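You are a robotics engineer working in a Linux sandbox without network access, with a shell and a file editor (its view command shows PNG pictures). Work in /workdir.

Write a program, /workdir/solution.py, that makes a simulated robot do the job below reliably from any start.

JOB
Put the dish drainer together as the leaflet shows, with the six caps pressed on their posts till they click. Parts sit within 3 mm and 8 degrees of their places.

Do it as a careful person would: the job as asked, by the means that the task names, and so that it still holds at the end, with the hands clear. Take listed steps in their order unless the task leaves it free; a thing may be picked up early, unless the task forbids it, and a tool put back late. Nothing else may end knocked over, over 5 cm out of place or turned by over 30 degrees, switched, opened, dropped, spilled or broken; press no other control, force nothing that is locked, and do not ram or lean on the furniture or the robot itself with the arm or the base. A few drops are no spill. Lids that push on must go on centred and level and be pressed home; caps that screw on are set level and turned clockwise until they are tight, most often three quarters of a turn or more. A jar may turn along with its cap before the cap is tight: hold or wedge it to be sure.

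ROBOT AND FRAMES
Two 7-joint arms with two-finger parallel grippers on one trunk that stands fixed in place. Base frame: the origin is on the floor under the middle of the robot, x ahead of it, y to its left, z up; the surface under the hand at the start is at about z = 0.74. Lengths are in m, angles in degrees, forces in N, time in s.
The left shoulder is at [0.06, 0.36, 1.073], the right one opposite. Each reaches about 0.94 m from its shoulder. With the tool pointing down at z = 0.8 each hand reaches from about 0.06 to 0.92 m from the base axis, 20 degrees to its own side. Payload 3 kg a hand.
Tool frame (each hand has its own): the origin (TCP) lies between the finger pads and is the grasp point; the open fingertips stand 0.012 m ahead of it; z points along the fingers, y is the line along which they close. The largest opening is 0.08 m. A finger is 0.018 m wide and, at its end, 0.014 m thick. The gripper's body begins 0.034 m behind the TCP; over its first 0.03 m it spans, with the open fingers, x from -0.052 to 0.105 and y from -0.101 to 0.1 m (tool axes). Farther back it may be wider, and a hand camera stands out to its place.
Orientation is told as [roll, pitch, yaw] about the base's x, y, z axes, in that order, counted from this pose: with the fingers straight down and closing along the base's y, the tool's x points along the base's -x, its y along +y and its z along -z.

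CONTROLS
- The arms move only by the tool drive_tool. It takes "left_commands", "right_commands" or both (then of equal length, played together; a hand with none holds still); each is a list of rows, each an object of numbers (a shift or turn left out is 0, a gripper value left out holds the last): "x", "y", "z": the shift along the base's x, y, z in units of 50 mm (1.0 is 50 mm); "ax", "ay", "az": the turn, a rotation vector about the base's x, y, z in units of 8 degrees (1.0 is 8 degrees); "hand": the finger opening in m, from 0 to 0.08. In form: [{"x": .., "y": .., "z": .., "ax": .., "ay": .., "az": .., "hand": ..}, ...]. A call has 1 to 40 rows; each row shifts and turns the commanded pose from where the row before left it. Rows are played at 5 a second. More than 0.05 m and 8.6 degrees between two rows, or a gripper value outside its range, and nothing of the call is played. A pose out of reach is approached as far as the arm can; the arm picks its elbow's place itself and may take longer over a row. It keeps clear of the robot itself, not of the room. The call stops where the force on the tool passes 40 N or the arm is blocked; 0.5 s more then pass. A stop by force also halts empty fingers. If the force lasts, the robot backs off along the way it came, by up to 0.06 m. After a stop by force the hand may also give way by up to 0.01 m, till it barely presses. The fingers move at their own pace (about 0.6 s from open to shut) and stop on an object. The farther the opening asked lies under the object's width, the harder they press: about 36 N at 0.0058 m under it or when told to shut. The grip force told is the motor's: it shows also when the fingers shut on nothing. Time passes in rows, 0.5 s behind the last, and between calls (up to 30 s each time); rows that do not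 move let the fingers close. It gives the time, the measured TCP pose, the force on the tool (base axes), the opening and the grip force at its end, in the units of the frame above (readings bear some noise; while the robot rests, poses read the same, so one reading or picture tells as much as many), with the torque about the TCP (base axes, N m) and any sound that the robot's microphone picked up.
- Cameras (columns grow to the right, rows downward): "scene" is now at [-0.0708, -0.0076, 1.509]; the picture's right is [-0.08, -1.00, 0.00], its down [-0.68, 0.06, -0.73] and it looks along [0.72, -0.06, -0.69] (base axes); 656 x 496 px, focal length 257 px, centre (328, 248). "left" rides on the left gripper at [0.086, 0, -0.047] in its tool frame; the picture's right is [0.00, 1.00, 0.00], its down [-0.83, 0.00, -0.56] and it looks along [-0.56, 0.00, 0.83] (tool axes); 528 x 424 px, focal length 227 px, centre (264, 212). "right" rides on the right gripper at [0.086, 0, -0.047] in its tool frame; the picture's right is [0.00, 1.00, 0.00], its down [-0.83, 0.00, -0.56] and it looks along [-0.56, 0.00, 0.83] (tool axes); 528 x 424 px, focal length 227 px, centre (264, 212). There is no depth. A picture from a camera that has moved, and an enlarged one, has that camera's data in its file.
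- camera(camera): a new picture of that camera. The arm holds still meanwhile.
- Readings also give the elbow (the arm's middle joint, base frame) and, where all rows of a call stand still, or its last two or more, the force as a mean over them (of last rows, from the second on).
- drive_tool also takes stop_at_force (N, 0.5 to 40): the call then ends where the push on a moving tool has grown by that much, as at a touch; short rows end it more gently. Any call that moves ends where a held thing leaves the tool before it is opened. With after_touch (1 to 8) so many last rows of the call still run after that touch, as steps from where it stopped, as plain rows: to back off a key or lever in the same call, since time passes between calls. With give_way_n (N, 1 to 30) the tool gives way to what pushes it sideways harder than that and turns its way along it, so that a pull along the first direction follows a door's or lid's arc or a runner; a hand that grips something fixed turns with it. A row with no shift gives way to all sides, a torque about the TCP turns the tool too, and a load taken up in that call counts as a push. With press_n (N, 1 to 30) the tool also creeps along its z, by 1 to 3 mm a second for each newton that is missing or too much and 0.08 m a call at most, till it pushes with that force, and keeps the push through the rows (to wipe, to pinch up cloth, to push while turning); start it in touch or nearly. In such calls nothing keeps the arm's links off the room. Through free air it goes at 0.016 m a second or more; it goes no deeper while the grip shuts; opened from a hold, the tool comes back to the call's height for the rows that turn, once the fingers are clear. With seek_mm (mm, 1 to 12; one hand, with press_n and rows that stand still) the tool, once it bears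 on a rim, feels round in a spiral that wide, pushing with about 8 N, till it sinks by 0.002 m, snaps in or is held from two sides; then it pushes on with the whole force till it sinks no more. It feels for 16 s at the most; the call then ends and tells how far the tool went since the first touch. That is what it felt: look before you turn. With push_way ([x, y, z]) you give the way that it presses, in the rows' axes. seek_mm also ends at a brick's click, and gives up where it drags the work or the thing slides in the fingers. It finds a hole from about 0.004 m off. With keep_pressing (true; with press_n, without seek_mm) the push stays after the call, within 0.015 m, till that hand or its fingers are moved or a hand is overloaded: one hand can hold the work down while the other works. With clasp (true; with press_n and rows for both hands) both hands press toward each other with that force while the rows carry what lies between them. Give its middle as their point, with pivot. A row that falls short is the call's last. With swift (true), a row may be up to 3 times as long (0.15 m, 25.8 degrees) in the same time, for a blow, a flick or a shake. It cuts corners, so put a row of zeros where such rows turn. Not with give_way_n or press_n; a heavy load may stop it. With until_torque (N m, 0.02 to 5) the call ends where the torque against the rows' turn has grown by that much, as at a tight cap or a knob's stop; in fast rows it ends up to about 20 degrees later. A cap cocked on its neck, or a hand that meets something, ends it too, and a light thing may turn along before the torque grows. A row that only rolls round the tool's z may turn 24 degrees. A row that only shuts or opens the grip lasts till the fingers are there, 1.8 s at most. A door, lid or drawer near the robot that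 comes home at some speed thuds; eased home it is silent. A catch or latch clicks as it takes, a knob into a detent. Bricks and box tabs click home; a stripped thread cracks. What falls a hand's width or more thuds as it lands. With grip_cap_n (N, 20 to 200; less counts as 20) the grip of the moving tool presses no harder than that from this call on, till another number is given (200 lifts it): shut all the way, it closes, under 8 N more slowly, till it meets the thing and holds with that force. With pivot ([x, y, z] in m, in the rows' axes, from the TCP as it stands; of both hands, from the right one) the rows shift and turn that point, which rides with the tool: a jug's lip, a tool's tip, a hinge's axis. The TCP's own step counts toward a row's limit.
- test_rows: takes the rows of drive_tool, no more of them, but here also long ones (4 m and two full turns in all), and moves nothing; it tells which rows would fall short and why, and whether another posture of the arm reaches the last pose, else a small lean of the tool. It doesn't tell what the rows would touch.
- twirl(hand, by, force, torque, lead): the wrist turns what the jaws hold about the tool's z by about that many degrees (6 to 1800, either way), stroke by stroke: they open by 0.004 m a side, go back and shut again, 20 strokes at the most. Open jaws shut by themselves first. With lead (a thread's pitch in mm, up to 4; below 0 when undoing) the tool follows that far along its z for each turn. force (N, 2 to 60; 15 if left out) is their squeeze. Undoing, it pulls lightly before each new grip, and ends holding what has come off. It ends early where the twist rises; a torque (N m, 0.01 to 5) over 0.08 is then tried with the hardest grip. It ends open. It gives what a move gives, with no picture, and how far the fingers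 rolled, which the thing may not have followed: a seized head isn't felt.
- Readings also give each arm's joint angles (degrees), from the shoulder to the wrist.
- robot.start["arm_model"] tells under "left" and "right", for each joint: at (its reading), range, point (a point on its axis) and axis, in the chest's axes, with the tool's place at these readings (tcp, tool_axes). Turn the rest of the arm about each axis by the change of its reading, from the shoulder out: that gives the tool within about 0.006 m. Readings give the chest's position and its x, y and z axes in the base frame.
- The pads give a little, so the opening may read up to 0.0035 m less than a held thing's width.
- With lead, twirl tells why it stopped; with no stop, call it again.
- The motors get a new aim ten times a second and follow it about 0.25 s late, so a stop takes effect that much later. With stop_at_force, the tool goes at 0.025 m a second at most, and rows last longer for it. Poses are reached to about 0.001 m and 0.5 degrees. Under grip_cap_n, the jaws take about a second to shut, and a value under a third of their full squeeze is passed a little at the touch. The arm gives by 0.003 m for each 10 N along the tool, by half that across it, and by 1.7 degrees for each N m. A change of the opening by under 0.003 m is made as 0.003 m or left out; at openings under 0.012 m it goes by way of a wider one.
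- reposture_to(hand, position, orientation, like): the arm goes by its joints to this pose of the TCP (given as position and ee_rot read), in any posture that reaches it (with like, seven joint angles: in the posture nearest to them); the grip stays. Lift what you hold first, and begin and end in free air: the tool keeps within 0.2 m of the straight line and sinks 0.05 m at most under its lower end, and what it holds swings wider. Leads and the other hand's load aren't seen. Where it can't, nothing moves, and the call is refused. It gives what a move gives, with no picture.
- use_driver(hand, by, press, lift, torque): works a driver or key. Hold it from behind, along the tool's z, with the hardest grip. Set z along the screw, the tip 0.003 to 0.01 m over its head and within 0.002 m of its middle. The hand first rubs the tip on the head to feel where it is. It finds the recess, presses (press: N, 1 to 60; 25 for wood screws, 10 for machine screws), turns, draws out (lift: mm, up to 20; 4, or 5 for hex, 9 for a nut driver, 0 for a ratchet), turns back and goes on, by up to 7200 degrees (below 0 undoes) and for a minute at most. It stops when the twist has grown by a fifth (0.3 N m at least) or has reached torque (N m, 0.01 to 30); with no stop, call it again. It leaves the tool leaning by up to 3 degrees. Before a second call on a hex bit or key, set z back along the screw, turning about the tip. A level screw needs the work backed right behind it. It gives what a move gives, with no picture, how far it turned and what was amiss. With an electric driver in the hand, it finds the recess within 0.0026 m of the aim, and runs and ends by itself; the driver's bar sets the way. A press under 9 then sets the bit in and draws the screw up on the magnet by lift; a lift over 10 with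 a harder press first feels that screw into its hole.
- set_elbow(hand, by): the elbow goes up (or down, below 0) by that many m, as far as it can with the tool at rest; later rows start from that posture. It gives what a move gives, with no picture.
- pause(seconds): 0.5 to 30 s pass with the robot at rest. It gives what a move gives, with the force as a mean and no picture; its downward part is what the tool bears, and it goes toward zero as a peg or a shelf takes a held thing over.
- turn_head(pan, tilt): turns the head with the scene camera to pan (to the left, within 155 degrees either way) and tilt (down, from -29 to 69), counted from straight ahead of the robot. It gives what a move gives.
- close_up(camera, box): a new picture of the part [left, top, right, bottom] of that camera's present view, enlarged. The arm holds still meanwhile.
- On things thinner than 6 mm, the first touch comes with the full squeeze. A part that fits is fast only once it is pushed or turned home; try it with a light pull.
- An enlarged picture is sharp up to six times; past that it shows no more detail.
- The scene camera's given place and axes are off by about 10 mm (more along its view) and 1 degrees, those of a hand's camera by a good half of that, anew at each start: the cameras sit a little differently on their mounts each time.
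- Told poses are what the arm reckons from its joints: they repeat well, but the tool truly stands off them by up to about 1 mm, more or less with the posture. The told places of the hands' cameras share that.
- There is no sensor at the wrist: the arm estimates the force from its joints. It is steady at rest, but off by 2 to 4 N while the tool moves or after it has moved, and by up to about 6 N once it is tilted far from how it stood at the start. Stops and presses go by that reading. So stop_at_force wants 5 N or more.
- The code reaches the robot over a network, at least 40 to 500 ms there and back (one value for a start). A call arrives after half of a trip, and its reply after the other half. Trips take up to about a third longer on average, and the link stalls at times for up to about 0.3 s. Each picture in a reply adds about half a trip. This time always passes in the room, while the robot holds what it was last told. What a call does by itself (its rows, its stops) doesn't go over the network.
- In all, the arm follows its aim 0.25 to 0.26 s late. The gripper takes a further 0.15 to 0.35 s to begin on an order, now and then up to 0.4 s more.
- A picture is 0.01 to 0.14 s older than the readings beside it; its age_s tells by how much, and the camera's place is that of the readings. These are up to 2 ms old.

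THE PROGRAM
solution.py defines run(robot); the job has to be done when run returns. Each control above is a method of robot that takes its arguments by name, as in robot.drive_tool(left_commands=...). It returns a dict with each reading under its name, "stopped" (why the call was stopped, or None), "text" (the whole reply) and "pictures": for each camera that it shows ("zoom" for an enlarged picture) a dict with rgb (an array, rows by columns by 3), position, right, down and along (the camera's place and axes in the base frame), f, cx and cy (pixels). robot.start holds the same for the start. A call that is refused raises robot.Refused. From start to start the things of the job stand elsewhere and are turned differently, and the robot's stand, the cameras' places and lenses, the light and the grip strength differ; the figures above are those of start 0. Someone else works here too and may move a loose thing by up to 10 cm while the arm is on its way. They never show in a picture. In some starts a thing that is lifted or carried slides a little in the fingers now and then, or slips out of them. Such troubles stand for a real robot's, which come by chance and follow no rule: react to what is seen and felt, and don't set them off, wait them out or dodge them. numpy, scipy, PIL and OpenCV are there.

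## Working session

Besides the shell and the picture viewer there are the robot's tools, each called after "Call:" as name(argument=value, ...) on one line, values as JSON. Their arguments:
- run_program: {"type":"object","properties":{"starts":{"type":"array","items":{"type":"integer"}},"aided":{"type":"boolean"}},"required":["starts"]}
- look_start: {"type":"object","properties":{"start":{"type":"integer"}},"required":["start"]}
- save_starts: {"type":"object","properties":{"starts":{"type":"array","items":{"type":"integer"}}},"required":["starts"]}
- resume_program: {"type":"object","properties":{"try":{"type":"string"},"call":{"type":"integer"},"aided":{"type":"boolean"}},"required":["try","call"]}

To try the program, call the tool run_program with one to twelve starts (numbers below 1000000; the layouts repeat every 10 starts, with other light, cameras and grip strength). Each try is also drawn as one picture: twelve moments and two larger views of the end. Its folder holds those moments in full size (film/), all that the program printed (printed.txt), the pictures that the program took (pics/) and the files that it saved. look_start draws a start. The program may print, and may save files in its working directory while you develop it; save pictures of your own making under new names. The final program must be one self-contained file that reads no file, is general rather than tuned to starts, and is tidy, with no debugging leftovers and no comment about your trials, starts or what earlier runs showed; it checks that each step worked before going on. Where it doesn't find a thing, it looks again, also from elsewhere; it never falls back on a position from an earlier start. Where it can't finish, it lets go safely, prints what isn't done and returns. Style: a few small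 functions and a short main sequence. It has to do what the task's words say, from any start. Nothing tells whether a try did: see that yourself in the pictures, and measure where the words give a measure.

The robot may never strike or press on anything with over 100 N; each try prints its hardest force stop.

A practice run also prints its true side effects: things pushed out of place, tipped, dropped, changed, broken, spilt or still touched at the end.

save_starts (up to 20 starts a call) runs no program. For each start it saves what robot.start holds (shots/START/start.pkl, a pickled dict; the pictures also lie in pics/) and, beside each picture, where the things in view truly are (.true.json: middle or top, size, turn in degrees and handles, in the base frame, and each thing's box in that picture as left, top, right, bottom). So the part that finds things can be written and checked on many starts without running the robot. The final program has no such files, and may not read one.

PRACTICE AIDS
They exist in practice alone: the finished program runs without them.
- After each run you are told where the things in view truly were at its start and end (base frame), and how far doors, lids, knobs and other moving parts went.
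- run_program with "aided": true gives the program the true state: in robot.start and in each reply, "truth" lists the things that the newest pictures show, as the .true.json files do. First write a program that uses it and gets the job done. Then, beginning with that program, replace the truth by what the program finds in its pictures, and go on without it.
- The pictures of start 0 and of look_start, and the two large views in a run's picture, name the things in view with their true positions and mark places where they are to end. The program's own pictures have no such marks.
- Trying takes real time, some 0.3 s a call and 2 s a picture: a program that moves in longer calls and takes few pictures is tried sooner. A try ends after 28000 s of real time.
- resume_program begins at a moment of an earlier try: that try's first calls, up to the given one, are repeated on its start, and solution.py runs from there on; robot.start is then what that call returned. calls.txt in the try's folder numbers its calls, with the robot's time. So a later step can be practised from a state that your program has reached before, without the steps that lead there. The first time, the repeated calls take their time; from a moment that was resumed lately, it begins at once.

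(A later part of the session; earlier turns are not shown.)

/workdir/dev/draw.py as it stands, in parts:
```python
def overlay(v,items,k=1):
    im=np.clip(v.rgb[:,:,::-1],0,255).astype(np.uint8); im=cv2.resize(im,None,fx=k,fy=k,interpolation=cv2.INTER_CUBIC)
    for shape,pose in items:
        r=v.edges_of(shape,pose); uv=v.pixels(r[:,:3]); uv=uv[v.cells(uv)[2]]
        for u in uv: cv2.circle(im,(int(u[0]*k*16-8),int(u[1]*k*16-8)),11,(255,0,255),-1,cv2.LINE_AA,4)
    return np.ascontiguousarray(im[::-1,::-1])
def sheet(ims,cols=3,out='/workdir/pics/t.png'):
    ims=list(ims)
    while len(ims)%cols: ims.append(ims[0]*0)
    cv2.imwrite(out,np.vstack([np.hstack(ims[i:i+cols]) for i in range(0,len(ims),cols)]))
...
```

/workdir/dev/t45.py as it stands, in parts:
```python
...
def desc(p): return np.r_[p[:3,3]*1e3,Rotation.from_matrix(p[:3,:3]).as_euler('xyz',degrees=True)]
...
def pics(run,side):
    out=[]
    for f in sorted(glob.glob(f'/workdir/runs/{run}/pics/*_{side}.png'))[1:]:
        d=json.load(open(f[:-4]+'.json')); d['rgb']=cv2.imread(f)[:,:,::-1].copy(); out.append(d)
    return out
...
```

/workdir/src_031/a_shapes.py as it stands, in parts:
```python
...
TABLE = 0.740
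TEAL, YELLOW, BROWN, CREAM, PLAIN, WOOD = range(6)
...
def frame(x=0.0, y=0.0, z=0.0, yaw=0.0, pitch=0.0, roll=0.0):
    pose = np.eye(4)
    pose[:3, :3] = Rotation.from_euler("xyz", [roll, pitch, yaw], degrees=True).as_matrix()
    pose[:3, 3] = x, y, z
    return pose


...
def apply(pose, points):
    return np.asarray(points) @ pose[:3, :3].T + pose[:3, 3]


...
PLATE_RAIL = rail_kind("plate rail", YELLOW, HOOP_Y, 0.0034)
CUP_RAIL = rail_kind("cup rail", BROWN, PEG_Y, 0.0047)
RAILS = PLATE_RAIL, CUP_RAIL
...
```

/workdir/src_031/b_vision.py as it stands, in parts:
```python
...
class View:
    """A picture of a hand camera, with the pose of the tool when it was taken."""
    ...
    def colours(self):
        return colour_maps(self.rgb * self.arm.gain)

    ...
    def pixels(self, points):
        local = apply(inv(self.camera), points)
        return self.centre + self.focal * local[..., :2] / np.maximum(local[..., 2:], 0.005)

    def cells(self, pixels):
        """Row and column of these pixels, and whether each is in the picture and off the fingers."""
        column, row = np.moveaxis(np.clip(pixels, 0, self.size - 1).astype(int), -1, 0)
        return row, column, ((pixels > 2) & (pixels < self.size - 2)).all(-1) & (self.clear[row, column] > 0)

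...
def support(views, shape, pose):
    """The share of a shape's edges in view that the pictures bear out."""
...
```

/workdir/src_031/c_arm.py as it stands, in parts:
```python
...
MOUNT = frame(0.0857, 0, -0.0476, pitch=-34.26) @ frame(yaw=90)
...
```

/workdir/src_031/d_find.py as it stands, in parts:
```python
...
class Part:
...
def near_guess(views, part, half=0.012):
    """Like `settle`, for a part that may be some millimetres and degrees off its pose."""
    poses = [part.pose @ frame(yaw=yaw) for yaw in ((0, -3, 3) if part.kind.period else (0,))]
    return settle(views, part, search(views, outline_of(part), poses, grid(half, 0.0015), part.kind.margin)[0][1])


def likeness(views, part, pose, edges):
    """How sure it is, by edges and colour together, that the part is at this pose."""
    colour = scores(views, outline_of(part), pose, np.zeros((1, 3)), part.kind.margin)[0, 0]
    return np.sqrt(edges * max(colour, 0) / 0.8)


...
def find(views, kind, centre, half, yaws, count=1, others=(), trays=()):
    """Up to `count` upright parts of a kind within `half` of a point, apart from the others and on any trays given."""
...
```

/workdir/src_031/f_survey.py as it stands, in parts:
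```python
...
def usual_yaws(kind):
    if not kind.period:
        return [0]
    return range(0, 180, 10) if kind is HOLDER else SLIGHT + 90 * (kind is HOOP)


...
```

Call:
run_program(starts=[124,125,126,127,128,129,130,131,132,133,134,135])

```text
start 124: the program ran to its end; ended at 1567 s after 651 calls; force stops 0; side effects: none; picture: runs/031_start124/film.png
truly, at the start (base frame, m): plate rail middle [0.646, 0.274, 0.751], turned -91.0 degrees; plate rail middle [0.7, 0.273, 0.751], turned -91.0 degrees; cup rail middle [0.754, 0.272, 0.751], turned -91.0 degrees; plate hoop middle [0.63, -0.446, 0.791], turned -90.0 degrees; plate hoop middle [0.682, -0.446, 0.791], turned -90.0 degrees; plate hoop middle [0.734, -0.446, 0.791], turned -90.0 degrees; plate hoop middle [0.786, -0.446, 0.791], turned -90.0 degrees; plate hoop middle [0.838, -0.446, 0.791], turned -90.0 degrees; plate hoop middle [0.89, -0.446, 0.791], turned -90.0 degrees; cup peg middle [0.813, 0.27, 0.802], turned -91.0 degrees; cup peg middle [0.812, 0.22, 0.802], turned -91.0 degrees; cup peg middle [0.811, 0.17, 0.802], turned -91.0 degrees; cutlery holder middle [0.883, 0.362, 0.786], turned -77.0 degrees; cutlery divider middle [0.892, 0.214, 0.794], turned -91.0 degrees; post cap middle [0.657, -0.56, 0.748], turned -63.0 degrees; post cap middle [0.637, -0.307, 0.752], turned 85.0 degrees
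truly, at the end (base frame, m): plate rail middle [0.723, -0.022, 0.779], turned -90.0 degrees; plate rail middle [0.645, -0.022, 0.779], turned -90.0 degrees; cup rail middle [0.574, -0.022, 0.779], turned -90.0 degrees; plate hoop middle [0.684, -0.006, 0.819], turned 180.0 degrees; plate hoop middle [0.684, 0.025, 0.819], turned 180.0 degrees; plate hoop middle [0.684, -0.1, 0.819], turned 180.0 degrees; plate hoop middle [0.684, 0.055, 0.819], turned 180.0 degrees; plate hoop middle [0.684, -0.038, 0.819], turned 180.0 degrees; plate hoop middle [0.684, -0.069, 0.819], turned 0.0 degrees; cup peg middle [0.574, -0.022, 0.83], turned -122.0 degrees; cup peg middle [0.574, -0.088, 0.83], turned -91.0 degrees; cup peg middle [0.573, 0.045, 0.83], turned -106.0 degrees; cutlery holder middle [0.676, -0.181, 0.789], turned -90.0 degrees; cutlery divider middle [0.676, -0.181, 0.801], turned -90.0 degrees; post cap middle [0.724, -0.125, 0.794], turned 85.0 degrees; post cap middle [0.724, 0.081, 0.794], turned 115.0 degrees
Trouble: the left arm did not get where it was sent.
Trouble: the plate rail is not where it was.
Trouble: the hoop is too tight to take this way.
Trouble: the hoop is not where it was.
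The dish drainer is put together.

start 125: the program ran to its end; ended at 1471 s after 688 calls; force stops 0; side effects: none; picture: runs/031_start125/film.png
truly, at the start (base frame, m): plate rail middle [0.626, 0.426, 0.751], turned -93.0 degrees; plate rail middle [0.68, 0.423, 0.751], turned -93.0 degrees; cup rail middle [0.734, 0.42, 0.751], turned -93.0 degrees; plate hoop middle [0.635, -0.287, 0.791], turned -92.0 degrees; plate hoop middle [0.687, -0.289, 0.791], turned -92.0 degrees; plate hoop middle [0.739, -0.291, 0.791], turned -92.0 degrees; plate hoop middle [0.791, -0.293, 0.791], turned -92.0 degrees; plate hoop middle [0.843, -0.296, 0.791], turned -92.0 degrees; plate hoop middle [0.895, -0.298, 0.791], turned -92.0 degrees; cup peg middle [0.793, 0.417, 0.802], turned -93.0 degrees; cup peg middle [0.79, 0.367, 0.802], turned -93.0 degrees; cup peg middle [0.788, 0.317, 0.802], turned -93.0 degrees; cutlery holder middle [0.857, 0.504, 0.786], turned -125.0 degrees; cutlery divider middle [0.87, 0.358, 0.794], turned -93.0 degrees; post cap middle [0.616, -0.182, 0.752], turned -3.0 degrees; post cap middle [0.699, -0.147, 0.752], turned 59.0 degrees
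truly, at the end (base frame, m): plate rail middle [0.649, 0.124, 0.779], turned 90.0 degrees; plate rail middle [0.727, 0.124, 0.779], turned -90.0 degrees; cup rail middle [0.578, 0.125, 0.779], turned -90.0 degrees; plate hoop middle [0.688, 0.201, 0.819], turned 180.0 degrees; plate hoop middle [0.688, 0.109, 0.819], turned -180.0 degrees; plate hoop middle [0.688, 0.139, 0.819], turned 180.0 degrees; plate hoop middle [0.689, 0.171, 0.819], turned 179.0 degrees; plate hoop middle [0.688, 0.077, 0.819], turned -180.0 degrees; plate hoop middle [0.689, 0.046, 0.819], turned 0.0 degrees; cup peg middle [0.578, 0.059, 0.83], turned -109.0 degrees; cup peg middle [0.579, 0.191, 0.83], turned -108.0 degrees; cup peg middle [0.578, 0.125, 0.83], turned -78.0 degrees; cutlery holder middle [0.679, -0.034, 0.789], turned -90.0 degrees; cutlery divider middle [0.679, -0.033, 0.801], turned -90.0 degrees; post cap middle [0.577, 0.022, 0.794], turned -174.0 degrees; post cap middle [0.727, 0.022, 0.794], turned -105.0 degrees
Trouble: the left arm did not get where it was sent.
Trouble: the cap is not where it was.
Trouble: the cap is not where it was.
Trouble: the fingers met something at the cap.
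Trouble: the cap is not where it was.
The dish drainer is put together.

start 126: the program ran to its end; ended at 120 s after 33 calls; force stops 0; side effects: none; picture: runs/031_start126/film.png
truly, at the start (base frame, m): plate rail middle [0.628, 0.316, 0.751], turned -90.0 degrees; plate rail middle [0.682, 0.316, 0.751], turned -90.0 degrees; cup rail middle [0.736, 0.316, 0.751], turned -90.0 degrees; plate hoop middle [0.639, -0.4, 0.791], turned -92.0 degrees; plate hoop middle [0.691, -0.401, 0.791], turned -92.0 degrees; plate hoop middle [0.743, -0.403, 0.791], turned -92.0 degrees; plate hoop middle [0.795, -0.404, 0.791], turned -92.0 degrees; plate hoop middle [0.847, -0.406, 0.791], turned -92.0 degrees; plate hoop middle [0.899, -0.407, 0.791], turned -92.0 degrees; cup peg middle [0.795, 0.316, 0.802], turned -90.0 degrees; cup peg middle [0.795, 0.266, 0.802], turned -90.0 degrees; cup peg middle [0.795, 0.216, 0.802], turned -90.0 degrees; cutlery holder middle [0.831, 0.382, 0.786], turned -95.0 degrees; cutlery divider middle [0.875, 0.261, 0.794], turned -90.0 degrees; post cap middle [0.61, -0.429, 0.752], turned 86.0 degrees; post cap middle [0.65, -0.286, 0.752], turned 157.0 degrees
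truly, at the end (base frame, m): plate rail middle [0.628, 0.316, 0.751], turned -90.0 degrees; plate rail middle [0.682, 0.316, 0.751], turned -90.0 degrees; cup rail middle [0.736, 0.316, 0.751], turned -90.0 degrees; plate hoop middle [0.639, -0.4, 0.791], turned -92.0 degrees; plate hoop middle [0.691, -0.401, 0.791], turned -92.0 degrees; plate hoop middle [0.743, -0.403, 0.791], turned -92.0 degrees; plate hoop middle [0.795, -0.404, 0.791], turned -92.0 degrees; plate hoop middle [0.847, -0.406, 0.791], turned -92.0 degrees; plate hoop middle [0.899, -0.407, 0.791], turned -92.0 degrees; cup peg middle [0.795, 0.316, 0.802], turned -90.0 degrees; cup peg middle [0.795, 0.266, 0.802], turned -90.0 degrees; cup peg middle [0.795, 0.216, 0.802], turned -90.0 degrees; cutlery holder middle [0.831, 0.382, 0.786], turned -95.0 degrees; cutlery divider middle [0.875, 0.261, 0.794], turned -90.0 degrees; post cap middle [0.61, -0.429, 0.752], turned 86.0 degrees; post cap middle [0.65, -0.286, 0.752], turned 157.0 degrees
Stopped: not found: plate rail.
Not done: plate rail not put in, plate rail not put in, cup rail not put in, cap not put in, cap not put in, cap not put in, cap not put in, cap not put in, cap not put in, hoop not put in, hoop not put in, hoop not put in, hoop not put in, hoop not put in, hoop not put in, peg not put in, peg not put in, peg not put in, holder not put in, divider not put in.

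start 127: the program ran to its end; ended at 1019 s after 465 calls; force stops 0; side effects: none; picture: runs/031_start127/film.png
truly, at the start (base frame, m): plate rail middle [0.622, 0.39, 0.751], turned -92.0 degrees; plate rail middle [0.676, 0.388, 0.751], turned -92.0 degrees; cup rail middle [0.73, 0.387, 0.751], turned -92.0 degrees; plate hoop middle [0.63, -0.346, 0.791], turned -90.0 degrees; plate hoop middle [0.682, -0.346, 0.791], turned -90.0 degrees; plate hoop middle [0.734, -0.346, 0.791], turned -90.0 degrees; plate hoop middle [0.786, -0.346, 0.791], turned -90.0 degrees; plate hoop middle [0.838, -0.346, 0.791], turned -90.0 degrees; plate hoop middle [0.89, -0.346, 0.791], turned -90.0 degrees; cup peg middle [0.789, 0.385, 0.802], turned -92.0 degrees; cup peg middle [0.787, 0.335, 0.802], turned -92.0 degrees; cup peg middle [0.786, 0.285, 0.802], turned -92.0 degrees; cutlery holder middle [0.856, 0.458, 0.786], turned -2.0 degrees; cutlery divider middle [0.867, 0.328, 0.794], turned -92.0 degrees; post cap middle [0.684, -0.163, 0.752], turned 45.0 degrees; post cap middle [0.613, -0.18, 0.752], turned 62.0 degrees
truly, at the end (base frame, m): plate rail middle [0.645, 0.076, 0.779], turned -90.0 degrees; plate rail middle [0.723, 0.077, 0.779], turned -90.0 degrees; cup rail middle [0.573, 0.076, 0.779], turned -90.0 degrees; plate hoop middle [0.684, 0.061, 0.819], turned -179.0 degrees; plate hoop middle [0.684, 0.123, 0.819], turned -180.0 degrees; plate hoop middle [0.683, 0.092, 0.819], turned -179.0 degrees; plate hoop middle [0.683, 0.153, 0.819], turned -180.0 degrees; plate hoop middle [0.684, 0.03, 0.819], turned -179.0 degrees; plate hoop middle [0.684, -0.001, 0.819], turned 0.0 degrees; cup peg middle [0.573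, 0.01, 0.83], turned -106.0 degrees; cup peg middle [0.573, 0.142, 0.829], turned -106.0 degrees; cup peg middle [0.573, 0.076, 0.829], turned -106.0 degrees; cutlery holder middle [0.675, -0.082, 0.789], turned -90.0 degrees; cutlery divider middle [0.675, -0.083, 0.801], turned -90.0 degrees; post cap middle [0.724, -0.027, 0.794], turned -120.0 degrees; post cap middle [0.574, -0.027, 0.794], turned 137.0 degrees
The dish drainer is put together.

start 128: the program ran to its end; ended at 1441 s after 639 calls; force stops 0; side effects: none; picture: runs/031_start128/film.png
truly, at the start (base frame, m): plate rail middle [0.614, 0.445, 0.751], turned -89.0 degrees; plate rail middle [0.668, 0.446, 0.751], turned -89.0 degrees; cup rail middle [0.722, 0.446, 0.751], turned -89.0 degrees; plate hoop middle [0.636, -0.324, 0.791], turned -88.0 degrees; plate hoop middle [0.688, -0.322, 0.791], turned -88.0 degrees; plate hoop middle [0.74, -0.32, 0.791], turned -88.0 degrees; plate hoop middle [0.792, -0.317, 0.791], turned -88.0 degrees; plate hoop middle [0.844, -0.315, 0.791], turned -88.0 degrees; plate hoop middle [0.895, -0.313, 0.791], turned -88.0 degrees; cup peg middle [0.781, 0.447, 0.802], turned -89.0 degrees; cup peg middle [0.781, 0.397, 0.802], turned -89.0 degrees; cup peg middle [0.782, 0.347, 0.802], turned -89.0 degrees; cutlery holder middle [0.799, 0.516, 0.786], turned 6.0 degrees; cutlery divider middle [0.861, 0.393, 0.794], turned -89.0 degrees; post cap middle [0.679, -0.234, 0.752], turned -123.0 degrees; post cap middle [0.632, -0.148, 0.752], turned 38.0 degrees
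truly, at the end (base frame, m): plate rail middle [0.646, 0.129, 0.779], turned -90.0 degrees; plate rail middle [0.724, 0.129, 0.779], turned -90.0 degrees; cup rail middle [0.575, 0.128, 0.779], turned -90.0 degrees; plate hoop middle [0.685, 0.206, 0.819], turned 0.0 degrees; plate hoop middle [0.685, 0.144, 0.819], turned 180.0 degrees; plate hoop middle [0.684, 0.114, 0.819], turned -180.0 degrees; plate hoop middle [0.684, 0.175, 0.819], turned 180.0 degrees; plate hoop middle [0.684, 0.082, 0.819], turned -180.0 degrees; plate hoop middle [0.685, 0.052, 0.819], turned 0.0 degrees; cup peg middle [0.574, 0.194, 0.83], turned -165.0 degrees; cup peg middle [0.575, 0.128, 0.83], turned -75.0 degrees; cup peg middle [0.574, 0.062, 0.829], turned -90.0 degrees; cutlery holder middle [0.676, -0.031, 0.789], turned 90.0 degrees; cutlery divider middle [0.675, -0.03, 0.801], turned -90.0 degrees; post cap middle [0.574, 0.025, 0.794], turned -105.0 degrees; post cap middle [0.574, 0.231, 0.794], turned 130.0 degrees
Trouble: the left arm did not get where it was sent.
Trouble: the right arm did not get where it was sent.
The dish drainer is put together.

start 129: the program ran to its end; ended at 841 s after 460 calls; force stops 0; side effects: none; picture: runs/031_start129/film.png
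truly, at the start (base frame, m): plate rail middle [0.62, 0.34, 0.751], turned -93.0 degrees; plate rail middle [0.674, 0.337, 0.751], turned -93.0 degrees; cup rail middle [0.728, 0.334, 0.751], turned -93.0 degrees; plate hoop middle [0.639, -0.422, 0.791], turned -86.0 degrees; plate hoop middle [0.691, -0.419, 0.791], turned -86.0 degrees; plate hoop middle [0.742, -0.415, 0.791], turned -86.0 degrees; plate hoop middle [0.794, -0.411, 0.791], turned -86.0 degrees; plate hoop middle [0.846, -0.408, 0.791], turned -86.0 degrees; plate hoop middle [0.898, -0.404, 0.791], turned -86.0 degrees; cup peg middle [0.787, 0.331, 0.802], turned -93.0 degrees; cup peg middle [0.784, 0.281, 0.802], turned -93.0 degrees; cup peg middle [0.781, 0.231, 0.802], turned -93.0 degrees; cutlery holder middle [0.855, 0.403, 0.786], turned -3.0 degrees; cutlery divider middle [0.863, 0.272, 0.794], turned -93.0 degrees; post cap middle [0.576, -0.41, 0.748], turned 69.0 degrees; post cap middle [0.651, -0.303, 0.752], turned -172.0 degrees
truly, at the end (base frame, m): plate rail middle [0.646, 0.026, 0.779], turned -91.0 degrees; plate rail middle [0.724, 0.026, 0.779], turned -91.0 degrees; cup rail middle [0.575, 0.027, 0.779], turned -90.0 degrees; plate hoop middle [0.685, 0.011, 0.819], turned 180.0 degrees; plate hoop middle [0.685, 0.042, 0.819], turned 180.0 degrees; plate hoop middle [0.686, 0.072, 0.819], turned -180.0 degrees; plate hoop middle [0.686, 0.103, 0.819], turned 180.0 degrees; plate hoop middle [0.685, -0.02, 0.819], turned -180.0 degrees; plate hoop middle [0.685, -0.052, 0.819], turned 0.0 degrees; cup peg middle [0.575, 0.094, 0.83], turned -108.0 degrees; cup peg middle [0.575, 0.028, 0.829], turned -93.0 degrees; cup peg middle [0.574, -0.039, 0.829],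 turned -93.0 degrees; cutlery holder middle [0.674, -0.132, 0.789], turned -90.0 degrees; cutlery divider middle [0.674, -0.131, 0.801], turned -90.0 degrees; post cap middle [0.575, 0.13, 0.794], turned -39.0 degrees; post cap middle [0.574, -0.076, 0.794], turned 71.0 degrees
The dish drainer is put together.

start 130: the program ran to its end; ended at 936 s after 498 calls; force stops 0; side effects: none; picture: runs/031_start130/film.png
truly, at the start (base frame, m): plate rail middle [0.617, 0.271, 0.751], turned -88.0 degrees; plate rail middle [0.671, 0.272, 0.751], turned -88.0 degrees; cup rail middle [0.725, 0.274, 0.751], turned -88.0 degrees; plate hoop middle [0.627, -0.435, 0.791], turned -94.0 degrees; plate hoop middle [0.679, -0.439, 0.791], turned -94.0 degrees; plate hoop middle [0.731, -0.442, 0.791], turned -94.0 degrees; plate hoop middle [0.783, -0.446, 0.791], turned -94.0 degrees; plate hoop middle [0.835, -0.449, 0.791], turned -94.0 degrees; plate hoop middle [0.887, -0.453, 0.791], turned -94.0 degrees; cup peg middle [0.784, 0.276, 0.802], turned -88.0 degrees; cup peg middle [0.786, 0.226, 0.802], turned -88.0 degrees; cup peg middle [0.787, 0.176, 0.802], turned -88.0 degrees; cutlery holder middle [0.847, 0.352, 0.786], turned 2.0 degrees; cutlery divider middle [0.866, 0.223, 0.794], turned -88.0 degrees; post cap middle [0.664, -0.549, 0.748], turned 86.0 degrees; post cap middle [0.641, -0.35, 0.752], turned 78.0 degrees
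truly, at the end (base frame, m): plate rail middle [0.647, -0.023, 0.779], turned -90.0 degrees; plate rail middle [0.725, -0.022, 0.779], turned -90.0 degrees; cup rail middle [0.575, -0.023, 0.779], turned -90.0 degrees; plate hoop middle [0.686, 0.024, 0.819], turned -180.0 degrees; plate hoop middle [0.686, 0.055, 0.819], turned 180.0 degrees; plate hoop middle [0.686, -0.038, 0.819], turned 180.0 degrees; plate hoop middle [0.686, -0.007, 0.819], turned -179.0 degrees; plate hoop middle [0.687, -0.069, 0.819], turned -179.0 degrees; plate hoop middle [0.687, -0.1, 0.819], turned 0.0 degrees; cup peg middle [0.575, 0.043, 0.83], turned -118.0 degrees; cup peg middle [0.575, -0.023, 0.829], turned -103.0 degrees; cup peg middle [0.576, -0.089, 0.83], turned -103.0 degrees; cutlery holder middle [0.677, -0.181, 0.789], turned -90.0 degrees; cutlery divider middle [0.677, -0.182, 0.801], turned -90.0 degrees; post cap middle [0.648, -0.126, 0.794], turned -131.0 degrees; post cap middle [0.725, 0.081, 0.794], turned -26.0 degrees
The dish drainer is put together.

start 131: the program ran to its end; ended at 892 s after 489 calls; force stops 0; side effects: none; picture: runs/031_start131/film.png
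truly, at the start (base frame, m): plate rail middle [0.628, 0.216, 0.751], turned -90.0 degrees; plate rail middle [0.682, 0.216, 0.751], turned -90.0 degrees; cup rail middle [0.736, 0.216, 0.751], turned -90.0 degrees; plate hoop middle [0.629, -0.518, 0.791], turned -88.0 degrees; plate hoop middle [0.681, -0.516, 0.791], turned -88.0 degrees; plate hoop middle [0.733, -0.515, 0.791], turned -88.0 degrees; plate hoop middle [0.785, -0.514, 0.791], turned -88.0 degrees; plate hoop middle [0.837, -0.512, 0.791], turned -88.0 degrees; plate hoop middle [0.889, -0.511, 0.791], turned -88.0 degrees; cup peg middle [0.795, 0.216, 0.802], turned -90.0 degrees; cup peg middle [0.795, 0.166, 0.802], turned -90.0 degrees; cup peg middle [0.795, 0.116, 0.802], turned -90.0 degrees; cutlery holder middle [0.827, 0.308, 0.786], turned -178.0 degrees; cutlery divider middle [0.875, 0.161, 0.794], turned -90.0 degrees; post cap middle [0.605, -0.291, 0.748], turned -151.0 degrees; post cap middle [0.678, -0.372, 0.752], turned -114.0 degrees
truly, at the end (base frame, m): plate rail middle [0.647, -0.071, 0.779], turned -90.0 degrees; plate rail middle [0.725, -0.071, 0.779], turned -90.0 degrees; cup rail middle [0.575, -0.072, 0.779], turned -90.0 degrees; plate hoop middle [0.685, 0.006, 0.819], turned 1.0 degrees; plate hoop middle [0.686, -0.024, 0.819], turned 0.0 degrees; plate hoop middle [0.686, -0.055, 0.819], turned 1.0 degrees; plate hoop middle [0.686, -0.087, 0.819], turned 1.0 degrees; plate hoop middle [0.686, -0.117, 0.819], turned 1.0 degrees; plate hoop middle [0.686, -0.149, 0.819], turned 1.0 degrees; cup peg middle [0.575, -0.072, 0.829], turned -120.0 degrees; cup peg middle [0.576, -0.138, 0.83], turned -119.0 degrees; cup peg middle [0.574, -0.006, 0.83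], turned -109.0 degrees; cutlery holder middle [0.678, -0.23, 0.789], turned -89.0 degrees; cutlery divider middle [0.678, -0.23, 0.801], turned -89.0 degrees; post cap middle [0.575, 0.031, 0.794], turned -150.0 degrees; post cap middle [0.725, 0.032, 0.794], turned -52.0 degrees
Trouble: the cap is too tight to take this way.
Trouble: the peg is not where it was.
The dish drainer is put together.

start 132: the program ran to its end; ended at 908 s after 511 calls; force stops 0; side effects: none; picture: runs/031_start132/film.png
truly, at the start (base frame, m): plate rail middle [0.645, 0.328, 0.751], turned -90.0 degrees; plate rail middle [0.699, 0.328, 0.751], turned -90.0 degrees; cup rail middle [0.753, 0.327, 0.751], turned -90.0 degrees; plate hoop middle [0.63, -0.396, 0.791], turned -90.0 degrees; plate hoop middle [0.682, -0.396, 0.791], turned -90.0 degrees; plate hoop middle [0.734, -0.396, 0.791], turned -90.0 degrees; plate hoop middle [0.786, -0.396, 0.791], turned -90.0 degrees; plate hoop middle [0.838, -0.396, 0.791], turned -90.0 degrees; plate hoop middle [0.89, -0.396, 0.791], turned -90.0 degrees; cup peg middle [0.812, 0.327, 0.802], turned -90.0 degrees; cup peg middle [0.812, 0.277, 0.802], turned -90.0 degrees; cup peg middle [0.812, 0.227, 0.802], turned -90.0 degrees; cutlery holder middle [0.857, 0.409, 0.786], turned 99.0 degrees; cutlery divider middle [0.892, 0.272, 0.794], turned -90.0 degrees; post cap middle [0.667, -0.279, 0.752], turned 59.0 degrees; post cap middle [0.632, -0.266, 0.752], turned 103.0 degrees
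truly, at the end (base frame, m): plate rail middle [0.65, 0.028, 0.779], turned -90.0 degrees; plate rail middle [0.728, 0.027, 0.779], turned -90.0 degrees; cup rail middle [0.578, 0.029, 0.779], turned -90.0 degrees; plate hoop middle [0.688, 0.043, 0.819], turned 180.0 degrees; plate hoop middle [0.689, 0.105, 0.819], turned 180.0 degrees; plate hoop middle [0.689, 0.074, 0.819], turned 180.0 degrees; plate hoop middle [0.688, 0.012, 0.819], turned 180.0 degrees; plate hoop middle [0.688, -0.019, 0.819], turned 180.0 degrees; plate hoop middle [0.689, -0.05, 0.819], turned 0.0 degrees; cup peg middle [0.578, 0.094, 0.83], turned -106.0 degrees; cup peg middle [0.578, 0.029, 0.83], turned -91.0 degrees; cup peg middle [0.578, -0.037, 0.829], turned -91.0 degrees; cutlery holder middle [0.678, -0.131, 0.789], turned 90.0 degrees; cutlery divider middle [0.678, -0.13, 0.801], turned -91.0 degrees; post cap middle [0.727, -0.075, 0.794], turned -165.0 degrees; post cap middle [0.728, 0.131, 0.794], turned -153.0 degrees
Trouble: the left arm did not get where it was sent.
Trouble: the cap is not where it was.
The dish drainer is put together.

start 133: the program ran to its end; ended at 846 s after 490 calls; force stops 0; side effects: none; picture: runs/031_start133/film.png
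truly, at the start (base frame, m): plate rail middle [0.616, 0.358, 0.751], turned -89.0 degrees; plate rail middle [0.67, 0.359, 0.751], turned -89.0 degrees; cup rail middle [0.724, 0.359, 0.751], turned -89.0 degrees; plate hoop middle [0.629, -0.36, 0.791], turned -96.0 degrees; plate hoop middle [0.681, -0.365, 0.791], turned -96.0 degrees; plate hoop middle [0.732, -0.371, 0.791], turned -96.0 degrees; plate hoop middle [0.784, -0.376, 0.791], turned -96.0 degrees; plate hoop middle [0.836, -0.382, 0.791], turned -96.0 degrees; plate hoop middle [0.887, -0.387, 0.791], turned -96.0 degrees; cup peg middle [0.783, 0.36, 0.802], turned -89.0 degrees; cup peg middle [0.784, 0.31, 0.802], turned -89.0 degrees; cup peg middle [0.784, 0.26, 0.802], turned -89.0 degrees; cutlery holder middle [0.849, 0.419, 0.786], turned -177.0 degrees; cutlery divider middle [0.864, 0.305, 0.794], turned -89.0 degrees; post cap middle [0.709, -0.257, 0.752], turned -68.0 degrees; post cap middle [0.644, -0.223, 0.752], turned 89.0 degrees
truly, at the end (base frame, m): plate rail middle [0.646, 0.078, 0.779], turned -90.0 degrees; plate rail middle [0.725, 0.079, 0.779], turned -90.0 degrees; cup rail middle [0.574, 0.078, 0.779], turned -90.0 degrees; plate hoop middle [0.685, 0.156, 0.819], turned -180.0 degrees; plate hoop middle [0.686, 0.094, 0.819], turned -180.0 degrees; plate hoop middle [0.685, 0.125, 0.819], turned -180.0 degrees; plate hoop middle [0.686, 0.063, 0.819], turned -180.0 degrees; plate hoop middle [0.686, 0.032, 0.819], turned -180.0 degrees; plate hoop middle [0.686, 0.001, 0.819], turned 1.0 degrees; cup peg middle [0.575, 0.144, 0.83], turned -104.0 degrees; cup peg middle [0.575, 0.077, 0.83], turned -104.0 degrees; cup peg middle [0.574, 0.012, 0.83],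 turned -104.0 degrees; cutlery holder middle [0.676, -0.081, 0.789], turned -90.0 degrees; cutlery divider middle [0.676, -0.081, 0.801], turned -90.0 degrees; post cap middle [0.574, 0.18, 0.794], turned 98.0 degrees; post cap middle [0.724, 0.181, 0.794], turned 29.0 degrees
Trouble: the left arm did not get where it was sent.
The dish drainer is put together.

start 134: the program ran to its end; ended at 805 s after 461 calls; force stops 0; side effects: none; picture: runs/031_start134/film.png
truly, at the start (base frame, m): plate rail middle [0.646, 0.274, 0.751], turned -91.0 degrees; plate rail middle [0.7, 0.273, 0.751], turned -91.0 degrees; cup rail middle [0.754, 0.272, 0.751], turned -91.0 degrees; plate hoop middle [0.63, -0.446, 0.791], turned -90.0 degrees; plate hoop middle [0.682, -0.446, 0.791], turned -90.0 degrees; plate hoop middle [0.734, -0.446, 0.791], turned -90.0 degrees; plate hoop middle [0.786, -0.446, 0.791], turned -90.0 degrees; plate hoop middle [0.838, -0.446, 0.791], turned -90.0 degrees; plate hoop middle [0.89, -0.446, 0.791], turned -90.0 degrees; cup peg middle [0.813, 0.271, 0.802], turned -91.0 degrees; cup peg middle [0.812, 0.221, 0.802], turned -91.0 degrees; cup peg middle [0.811, 0.171, 0.802], turned -91.0 degrees; cutlery holder middle [0.883, 0.362, 0.786], turned -77.0 degrees; cutlery divider middle [0.892, 0.214, 0.794], turned -91.0 degrees; post cap middle [0.658, -0.559, 0.748], turned -63.0 degrees; post cap middle [0.637, -0.307, 0.752], turned 85.0 degrees
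truly, at the end (base frame, m): plate rail middle [0.647, -0.022, 0.779], turned -90.0 degrees; plate rail middle [0.725, -0.022, 0.779], turned -90.0 degrees; cup rail middle [0.574, -0.022, 0.779], turned -90.0 degrees; plate hoop middle [0.686, -0.038, 0.819], turned -180.0 degrees; plate hoop middle [0.685, 0.024, 0.819], turned -180.0 degrees; plate hoop middle [0.685, -0.007, 0.819], turned -179.0 degrees; plate hoop middle [0.685, 0.055, 0.819], turned -180.0 degrees; plate hoop middle [0.685, -0.069, 0.819], turned -180.0 degrees; plate hoop middle [0.685, -0.1, 0.819], turned 0.0 degrees; cup peg middle [0.574, -0.022, 0.83], turned -121.0 degrees; cup peg middle [0.574, -0.088, 0.83], turned -91.0 degrees; cup peg middle [0.574, 0.044, 0.83], turned -106.0 degrees; cutlery holder middle [0.676, -0.182, 0.789], turned -90.0 degrees; cutlery divider middle [0.676, -0.183, 0.801], turned -90.0 degrees; post cap middle [0.724, -0.125, 0.794], turned 85.0 degrees; post cap middle [0.724, 0.081, 0.794], turned 115.0 degrees
truly, parts that move: tall freezer door turns from 0 (shut) to 112 (open) degrees: 0 at the start, 0 to 0 on the way, 0 at the end
The dish drainer is put together.

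start 135: the program ran to its end; ended at 964 s after 518 calls; force stops 0; side effects: none; picture: runs/031_start135/film.png
truly, at the start (base frame, m): plate rail middle [0.626, 0.426, 0.751], turned -93.0 degrees; plate rail middle [0.68, 0.423, 0.751], turned -93.0 degrees; cup rail middle [0.734, 0.42, 0.751], turned -93.0 degrees; plate hoop middle [0.635, -0.287, 0.791], turned -92.0 degrees; plate hoop middle [0.687, -0.289, 0.791], turned -92.0 degrees; plate hoop middle [0.739, -0.291, 0.791], turned -92.0 degrees; plate hoop middle [0.791, -0.293, 0.791], turned -92.0 degrees; plate hoop middle [0.843, -0.296, 0.791], turned -92.0 degrees; plate hoop middle [0.895, -0.298, 0.791], turned -92.0 degrees; cup peg middle [0.793, 0.417, 0.802], turned -93.0 degrees; cup peg middle [0.79, 0.367, 0.802], turned -93.0 degrees; cup peg middle [0.788, 0.317, 0.802], turned -93.0 degrees; cutlery holder middle [0.857, 0.504, 0.786], turned -125.0 degrees; cutlery divider middle [0.87, 0.358, 0.794], turned -93.0 degrees; post cap middle [0.616, -0.182, 0.752], turned -3.0 degrees; post cap middle [0.699, -0.147, 0.752], turned 59.0 degrees
truly, at the end (base frame, m): plate rail middle [0.646, 0.129, 0.779], turned -90.0 degrees; plate rail middle [0.724, 0.129, 0.779], turned -90.0 degrees; cup rail middle [0.574, 0.129, 0.779], turned -90.0 degrees; plate hoop middle [0.686, 0.176, 0.819], turned 180.0 degrees; plate hoop middle [0.686, 0.206, 0.819], turned 180.0 degrees; plate hoop middle [0.685, 0.144, 0.819], turned 179.0 degrees; plate hoop middle [0.685, 0.114, 0.819], turned 180.0 degrees; plate hoop middle [0.685, 0.083, 0.819], turned 180.0 degrees; plate hoop middle [0.685, 0.051, 0.819], turned 0.0 degrees; cup peg middle [0.575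, 0.195, 0.83], turned -123.0 degrees; cup peg middle [0.574, 0.129, 0.83], turned -78.0 degrees; cup peg middle [0.574, 0.063, 0.829], turned -92.0 degrees; cutlery holder middle [0.675, -0.03, 0.789], turned -90.0 degrees; cutlery divider middle [0.676, -0.03, 0.801], turned -90.0 degrees; post cap middle [0.724, 0.026, 0.794], turned 87.0 degrees; post cap middle [0.575, 0.232, 0.794], turned -110.0 degrees
Trouble: the plate rail is not where it was.
Trouble: the plate rail is not where it was.
Trouble: the cap is too tight to take this way.
The dish drainer is put together.
```

```bash
cd /workdir && cat > dev/t49.py <<'E'
import sys; A=sys.argv[1]; sys.argv[0]='x'
exec(open('/workdir/dev/t46.py').read())
P=pics(A,'left'); arm=types.SimpleNamespace(mount=MOUNT,width=.08,name='left',gain=np.ones(3),side=1)
V=[View(p,arm) for p in P[:4]]; ims=[]
for v in V:
    F=[]
    for kind in RAILS: F+=find([v],kind,np.array([.72,.33,TABLE]),.28,usual_yaws(kind),2 if kind is PLATE_RAIL else 1,F)
    for p in F: e=support([v],p.shape,p.pose); print(p.kind.name,desc(p.pose),round(e,2),round(likeness([v],p,p.pose,e),2))
    for k,x in ((PLATE_RAIL,.628),(PLATE_RAIL,.682),(CUP_RAIL,.736)):
        m=Part(k,frame(x,.316,TABLE+.004)); pose,e=near_guess([v],m,.03); print('   true',k.name,desc(pose),round(e,2),round(likeness([v],m,pose,e),2), v.rgb[v.cells(v.pixels(apply(pose,(0,.03,.014))))[:2]])
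    ims.append(overlay(v,[(p.shape,p.pose) for p in F]))
ims+=[cv2.cvtColor((v.colours[YELLOW][::-1,::-1]*255).astype(np.uint8),cv2.COLOR_GRAY2BGR) for v in V[:2]]
sheet(ims,3)
E
python3 dev/t49.py 031_start126
```

```text
cup rail [733.87 310.7  742.99  -0.     0.     0.1 ] 0.58 0.53
   true plate rail [630.92 312.96 742.58   0.    -0.     0.22] 0.44 0.28 [180.51 144.21  76.16]
   true plate rail [682.   313.91 743.45   0.    -0.     0.21] 0.47 0.22 [187.05 155.21  85.62]
   true cup rail [735.35 316.9  741.97   0.    -0.     0.69] 0.64 0.53 [79.05 52.84 37.64]
plate rail [628.6  317.22 740.67   0.    -0.     0.3 ] 0.66 0.39
cup rail [730.55 312.8  742.3   -0.     0.     0.38] 0.49 0.45
   true plate rail [628.58 317.15 740.72   0.    -0.     0.3 ] 0.66 0.37 [221.86 194.37 111.52]
   true plate rail [679.56 317.84 741.9    0.    -0.     0.32] 0.59 0.26 [226.54 204.83 123.11]
   true cup rail [730.63 316.1  742.25   0.     0.     0.27] 0.5 0.45 [119.67  76.43  54.44]
cup rail [733.01 309.34 742.14  -0.     0.     0.24] 0.45 0.45
   true plate rail [629.58 313.58 743.51   0.     0.     0.14] 0.33 0.3 [213.29 169.19  88.15]
   true plate rail [680.74 310.06 743.6    0.    -0.     0.14] 0.44 0.29 [205.76 165.66  88.2 ]
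   true cup rail [732.28 302.79 743.11  -0.     0.     0.13] 0.47 0.47 [105.07  67.59  48.22]
plate rail [633.23 309.26 742.05  -0.     0.     0.14] 0.36 0.43
cup rail [736.76 318.18 742.25   0.    -0.     0.59] 0.5 0.48
   true plate rail [633.38 310.99 741.44   0.     0.     0.19] 0.34 0.42 [209.73 177.7   99.14]
   true plate rail [685.03 312.94 741.49   0.     0.     0.07] 0.4 0.3 [200.04 169.93  95.91]
   true cup rail [736.24 307.06 741.77  -0.     0.    -0.05] 0.56 0.53 [83.46 54.82 38.33]
```

View /workdir/pics/t.png

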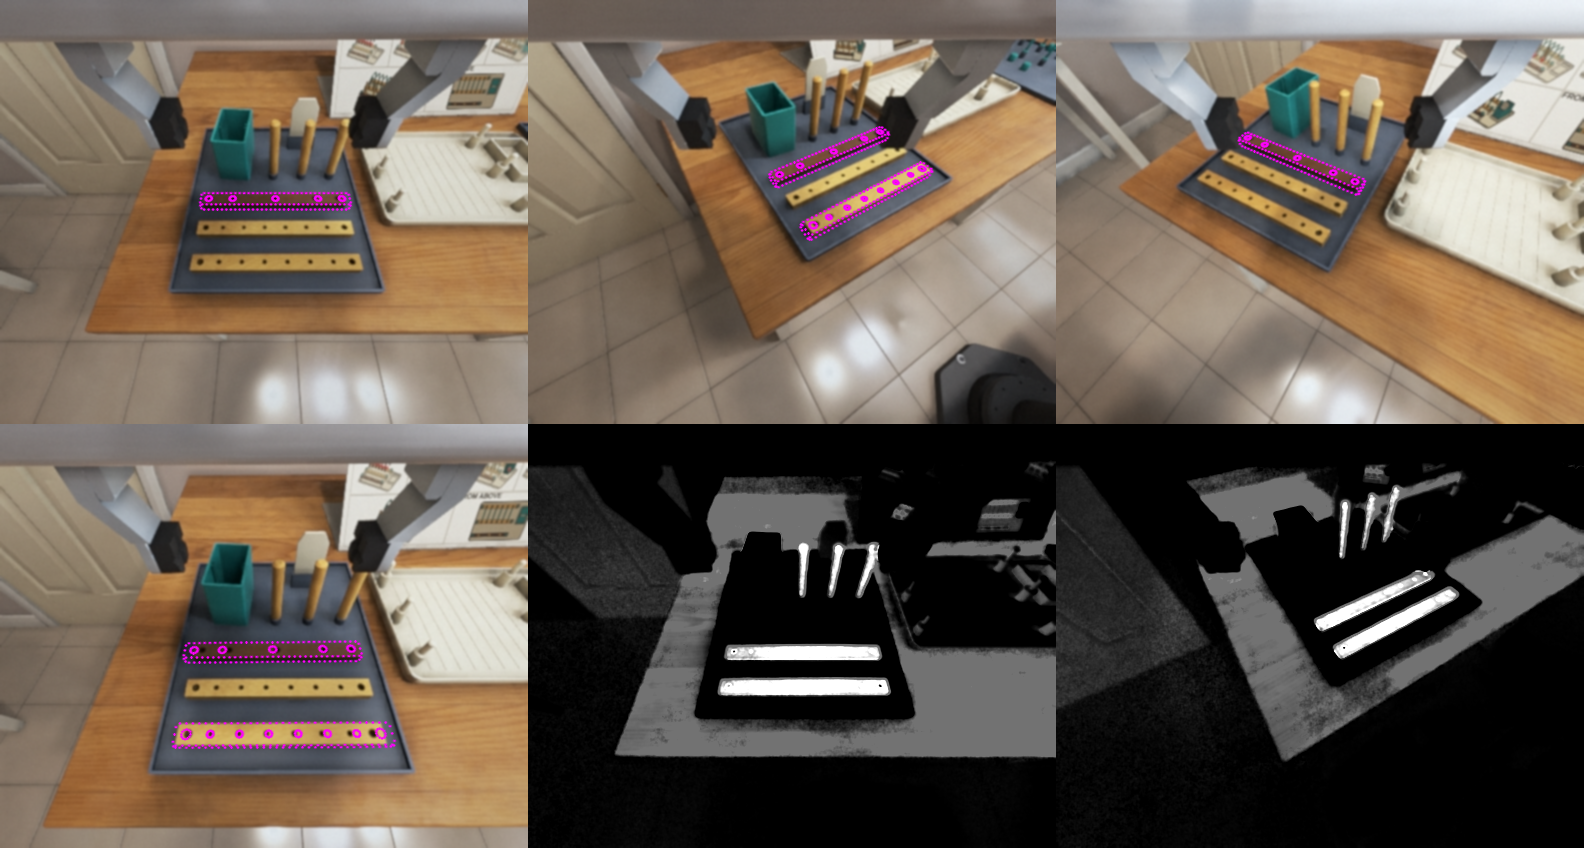

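```bash
cd /workdir && cat > dev/t50.py <<'E'
import sys; A=sys.argv[1]; sys.argv[0]='x'
exec(open('/workdir/dev/t46.py').read())
P=pics(A,'left'); arm=types.SimpleNamespace(mount=MOUNT,width=.08,name='left',gain=np.ones(3),side=1)
for depth in (0.018,0,-.009,-.018,-.027,-.036):
    arm.mount=MOUNT@frame(z=depth); v=View(P[0],arm); F=[]; t=time.time()
    for kind in RAILS: F+=find([v],kind,np.array([.72,.33,TABLE]),.28,usual_yaws(kind),2 if kind is PLATE_RAIL else 1,F)
    print(depth,[(desc(p.pose)[:3].round().tolist(),round(float(e),2),round(float(likeness([v],p,p.pose,e)),2)) for p in F for e in [support([v],p.shape,p.pose)]],round(time.time()-t,1))
E
python3 dev/t50.py 031_start126; sed -n '/^def survey_side/,/^def keep_out/p' src/f_survey.py; grep -n "def viewpoints" -A22 src/e_plan.py
```

```text
0.018 [] 2.2
0 [([734.0, 311.0, 743.0], 0.58, 0.53)] 2.1
-0.009 [([629.0, 312.0, 743.0], 0.55, 0.45), ([683.0, 312.0, 741.0], 0.77, 0.43), ([735.0, 312.0, 742.0], 0.74, 0.63)] 2.7
-0.018 [([627.0, 312.0, 744.0], 0.56, 0.49), ([681.0, 312.0, 744.0], 0.71, 0.42), ([735.0, 311.0, 743.0], 0.9, 0.75)] 3.4
-0.027 [([624.0, 312.0, 747.0], 0.52, 0.55), ([678.0, 311.0, 747.0], 0.64, 0.41), ([734.0, 311.0, 745.0], 0.79, 0.69)] 3.4
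-0.036 [([622.0, 312.0, 745.0], 0.32, 0.46), ([678.0, 312.0, 746.0], 0.55, 0.37), ([735.0, 309.0, 745.0], 0.73, 0.61)] 3.4
def survey_side(bench, arm, landmarks, wanted):
    """Calibrates one hand's camera on the landmarks of its side, then finds the other parts there."""
    guess = np.array([0.72, 0.33 * arm.side, TABLE])
    first = tour(bench, arm, guess, 0.36, [(0, 0)])
    survey(bench, arm, first, landmarks, guess, 0.28)
    parts = sorted(bench.all(*landmarks), key=lambda part: part.pose[0, 3])[:3]
    middle = np.mean([part.middle for part in parts], axis=0)
    note_wall(bench, arm, first, middle)
    angles = [(-90, 35), (-90, 0), (-45, 0), (0, 20), (0, -15), (45, 0), (80, 20)]
    views = tour(bench, arm, middle, 0.22, [(yaw * arm.side, pitch) for yaw, pitch in angles])
    balance(arm, views, middle)
    calibrate(arm, first, views, parts)
    note_wall(bench, arm, first, middle)
    bench.parts = [part for part in bench.parts if part.kind not in landmarks or part in parts]
    centre = (middle[0] + 0.08, middle[1] + 0.04 * (arm is bench.right), TABLE)
    views = views[3:4] + tour(bench, arm, centre, 0.33, [(-25, 0), (20, 0)])
    survey(bench, arm, views, landmarks | wanted, centre, 0.26)


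def keep_out(bench, middle):
408:def viewpoints(bench, arm, point, reach, angles):
409-    """Tool poses that the arm can take to look at a point from `reach` away, at these (yaw, pitch)."""
410-    poses = []
411-    for yaw, pitch in angles:
412-        camera = hand(yaw=yaw, pitch=pitch) @ MOUNT
413-        tool = hand(*point - camera[:3, 3] - reach * camera[:3, 2], yaw, pitch)
414-        farther = (frame(*-back * camera[:3, 2]) @ tool for back in np.arange(0, 0.2, 0.01))
415-        poses += [tool for tool in farther if tool[2, 3] > TABLE + 0.15 and arm.reaches(tool, 0.015)
416-                  and arm.room(tool, 0.08, bench.obstacles()) > 0.02][:1]
417-    return poses
418-
419-
420-def tour(bench, arm, point, reach, angles, around=None, count=None):
421-    """Up to `count` pictures of a point from several sides, enlarged `around` some points if given."""
422-    views, arm.opening = [], 0.08
423-    for tool in viewpoints(bench, arm, np.asarray(point), reach, angles)[:count]:
424-        travel(bench, arm, tool)
425-        views.append(arm.look(around))
426-    if not views:
427-        raise Trouble(f"the {arm.name} arm finds no place to look from")
428-    return views
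```

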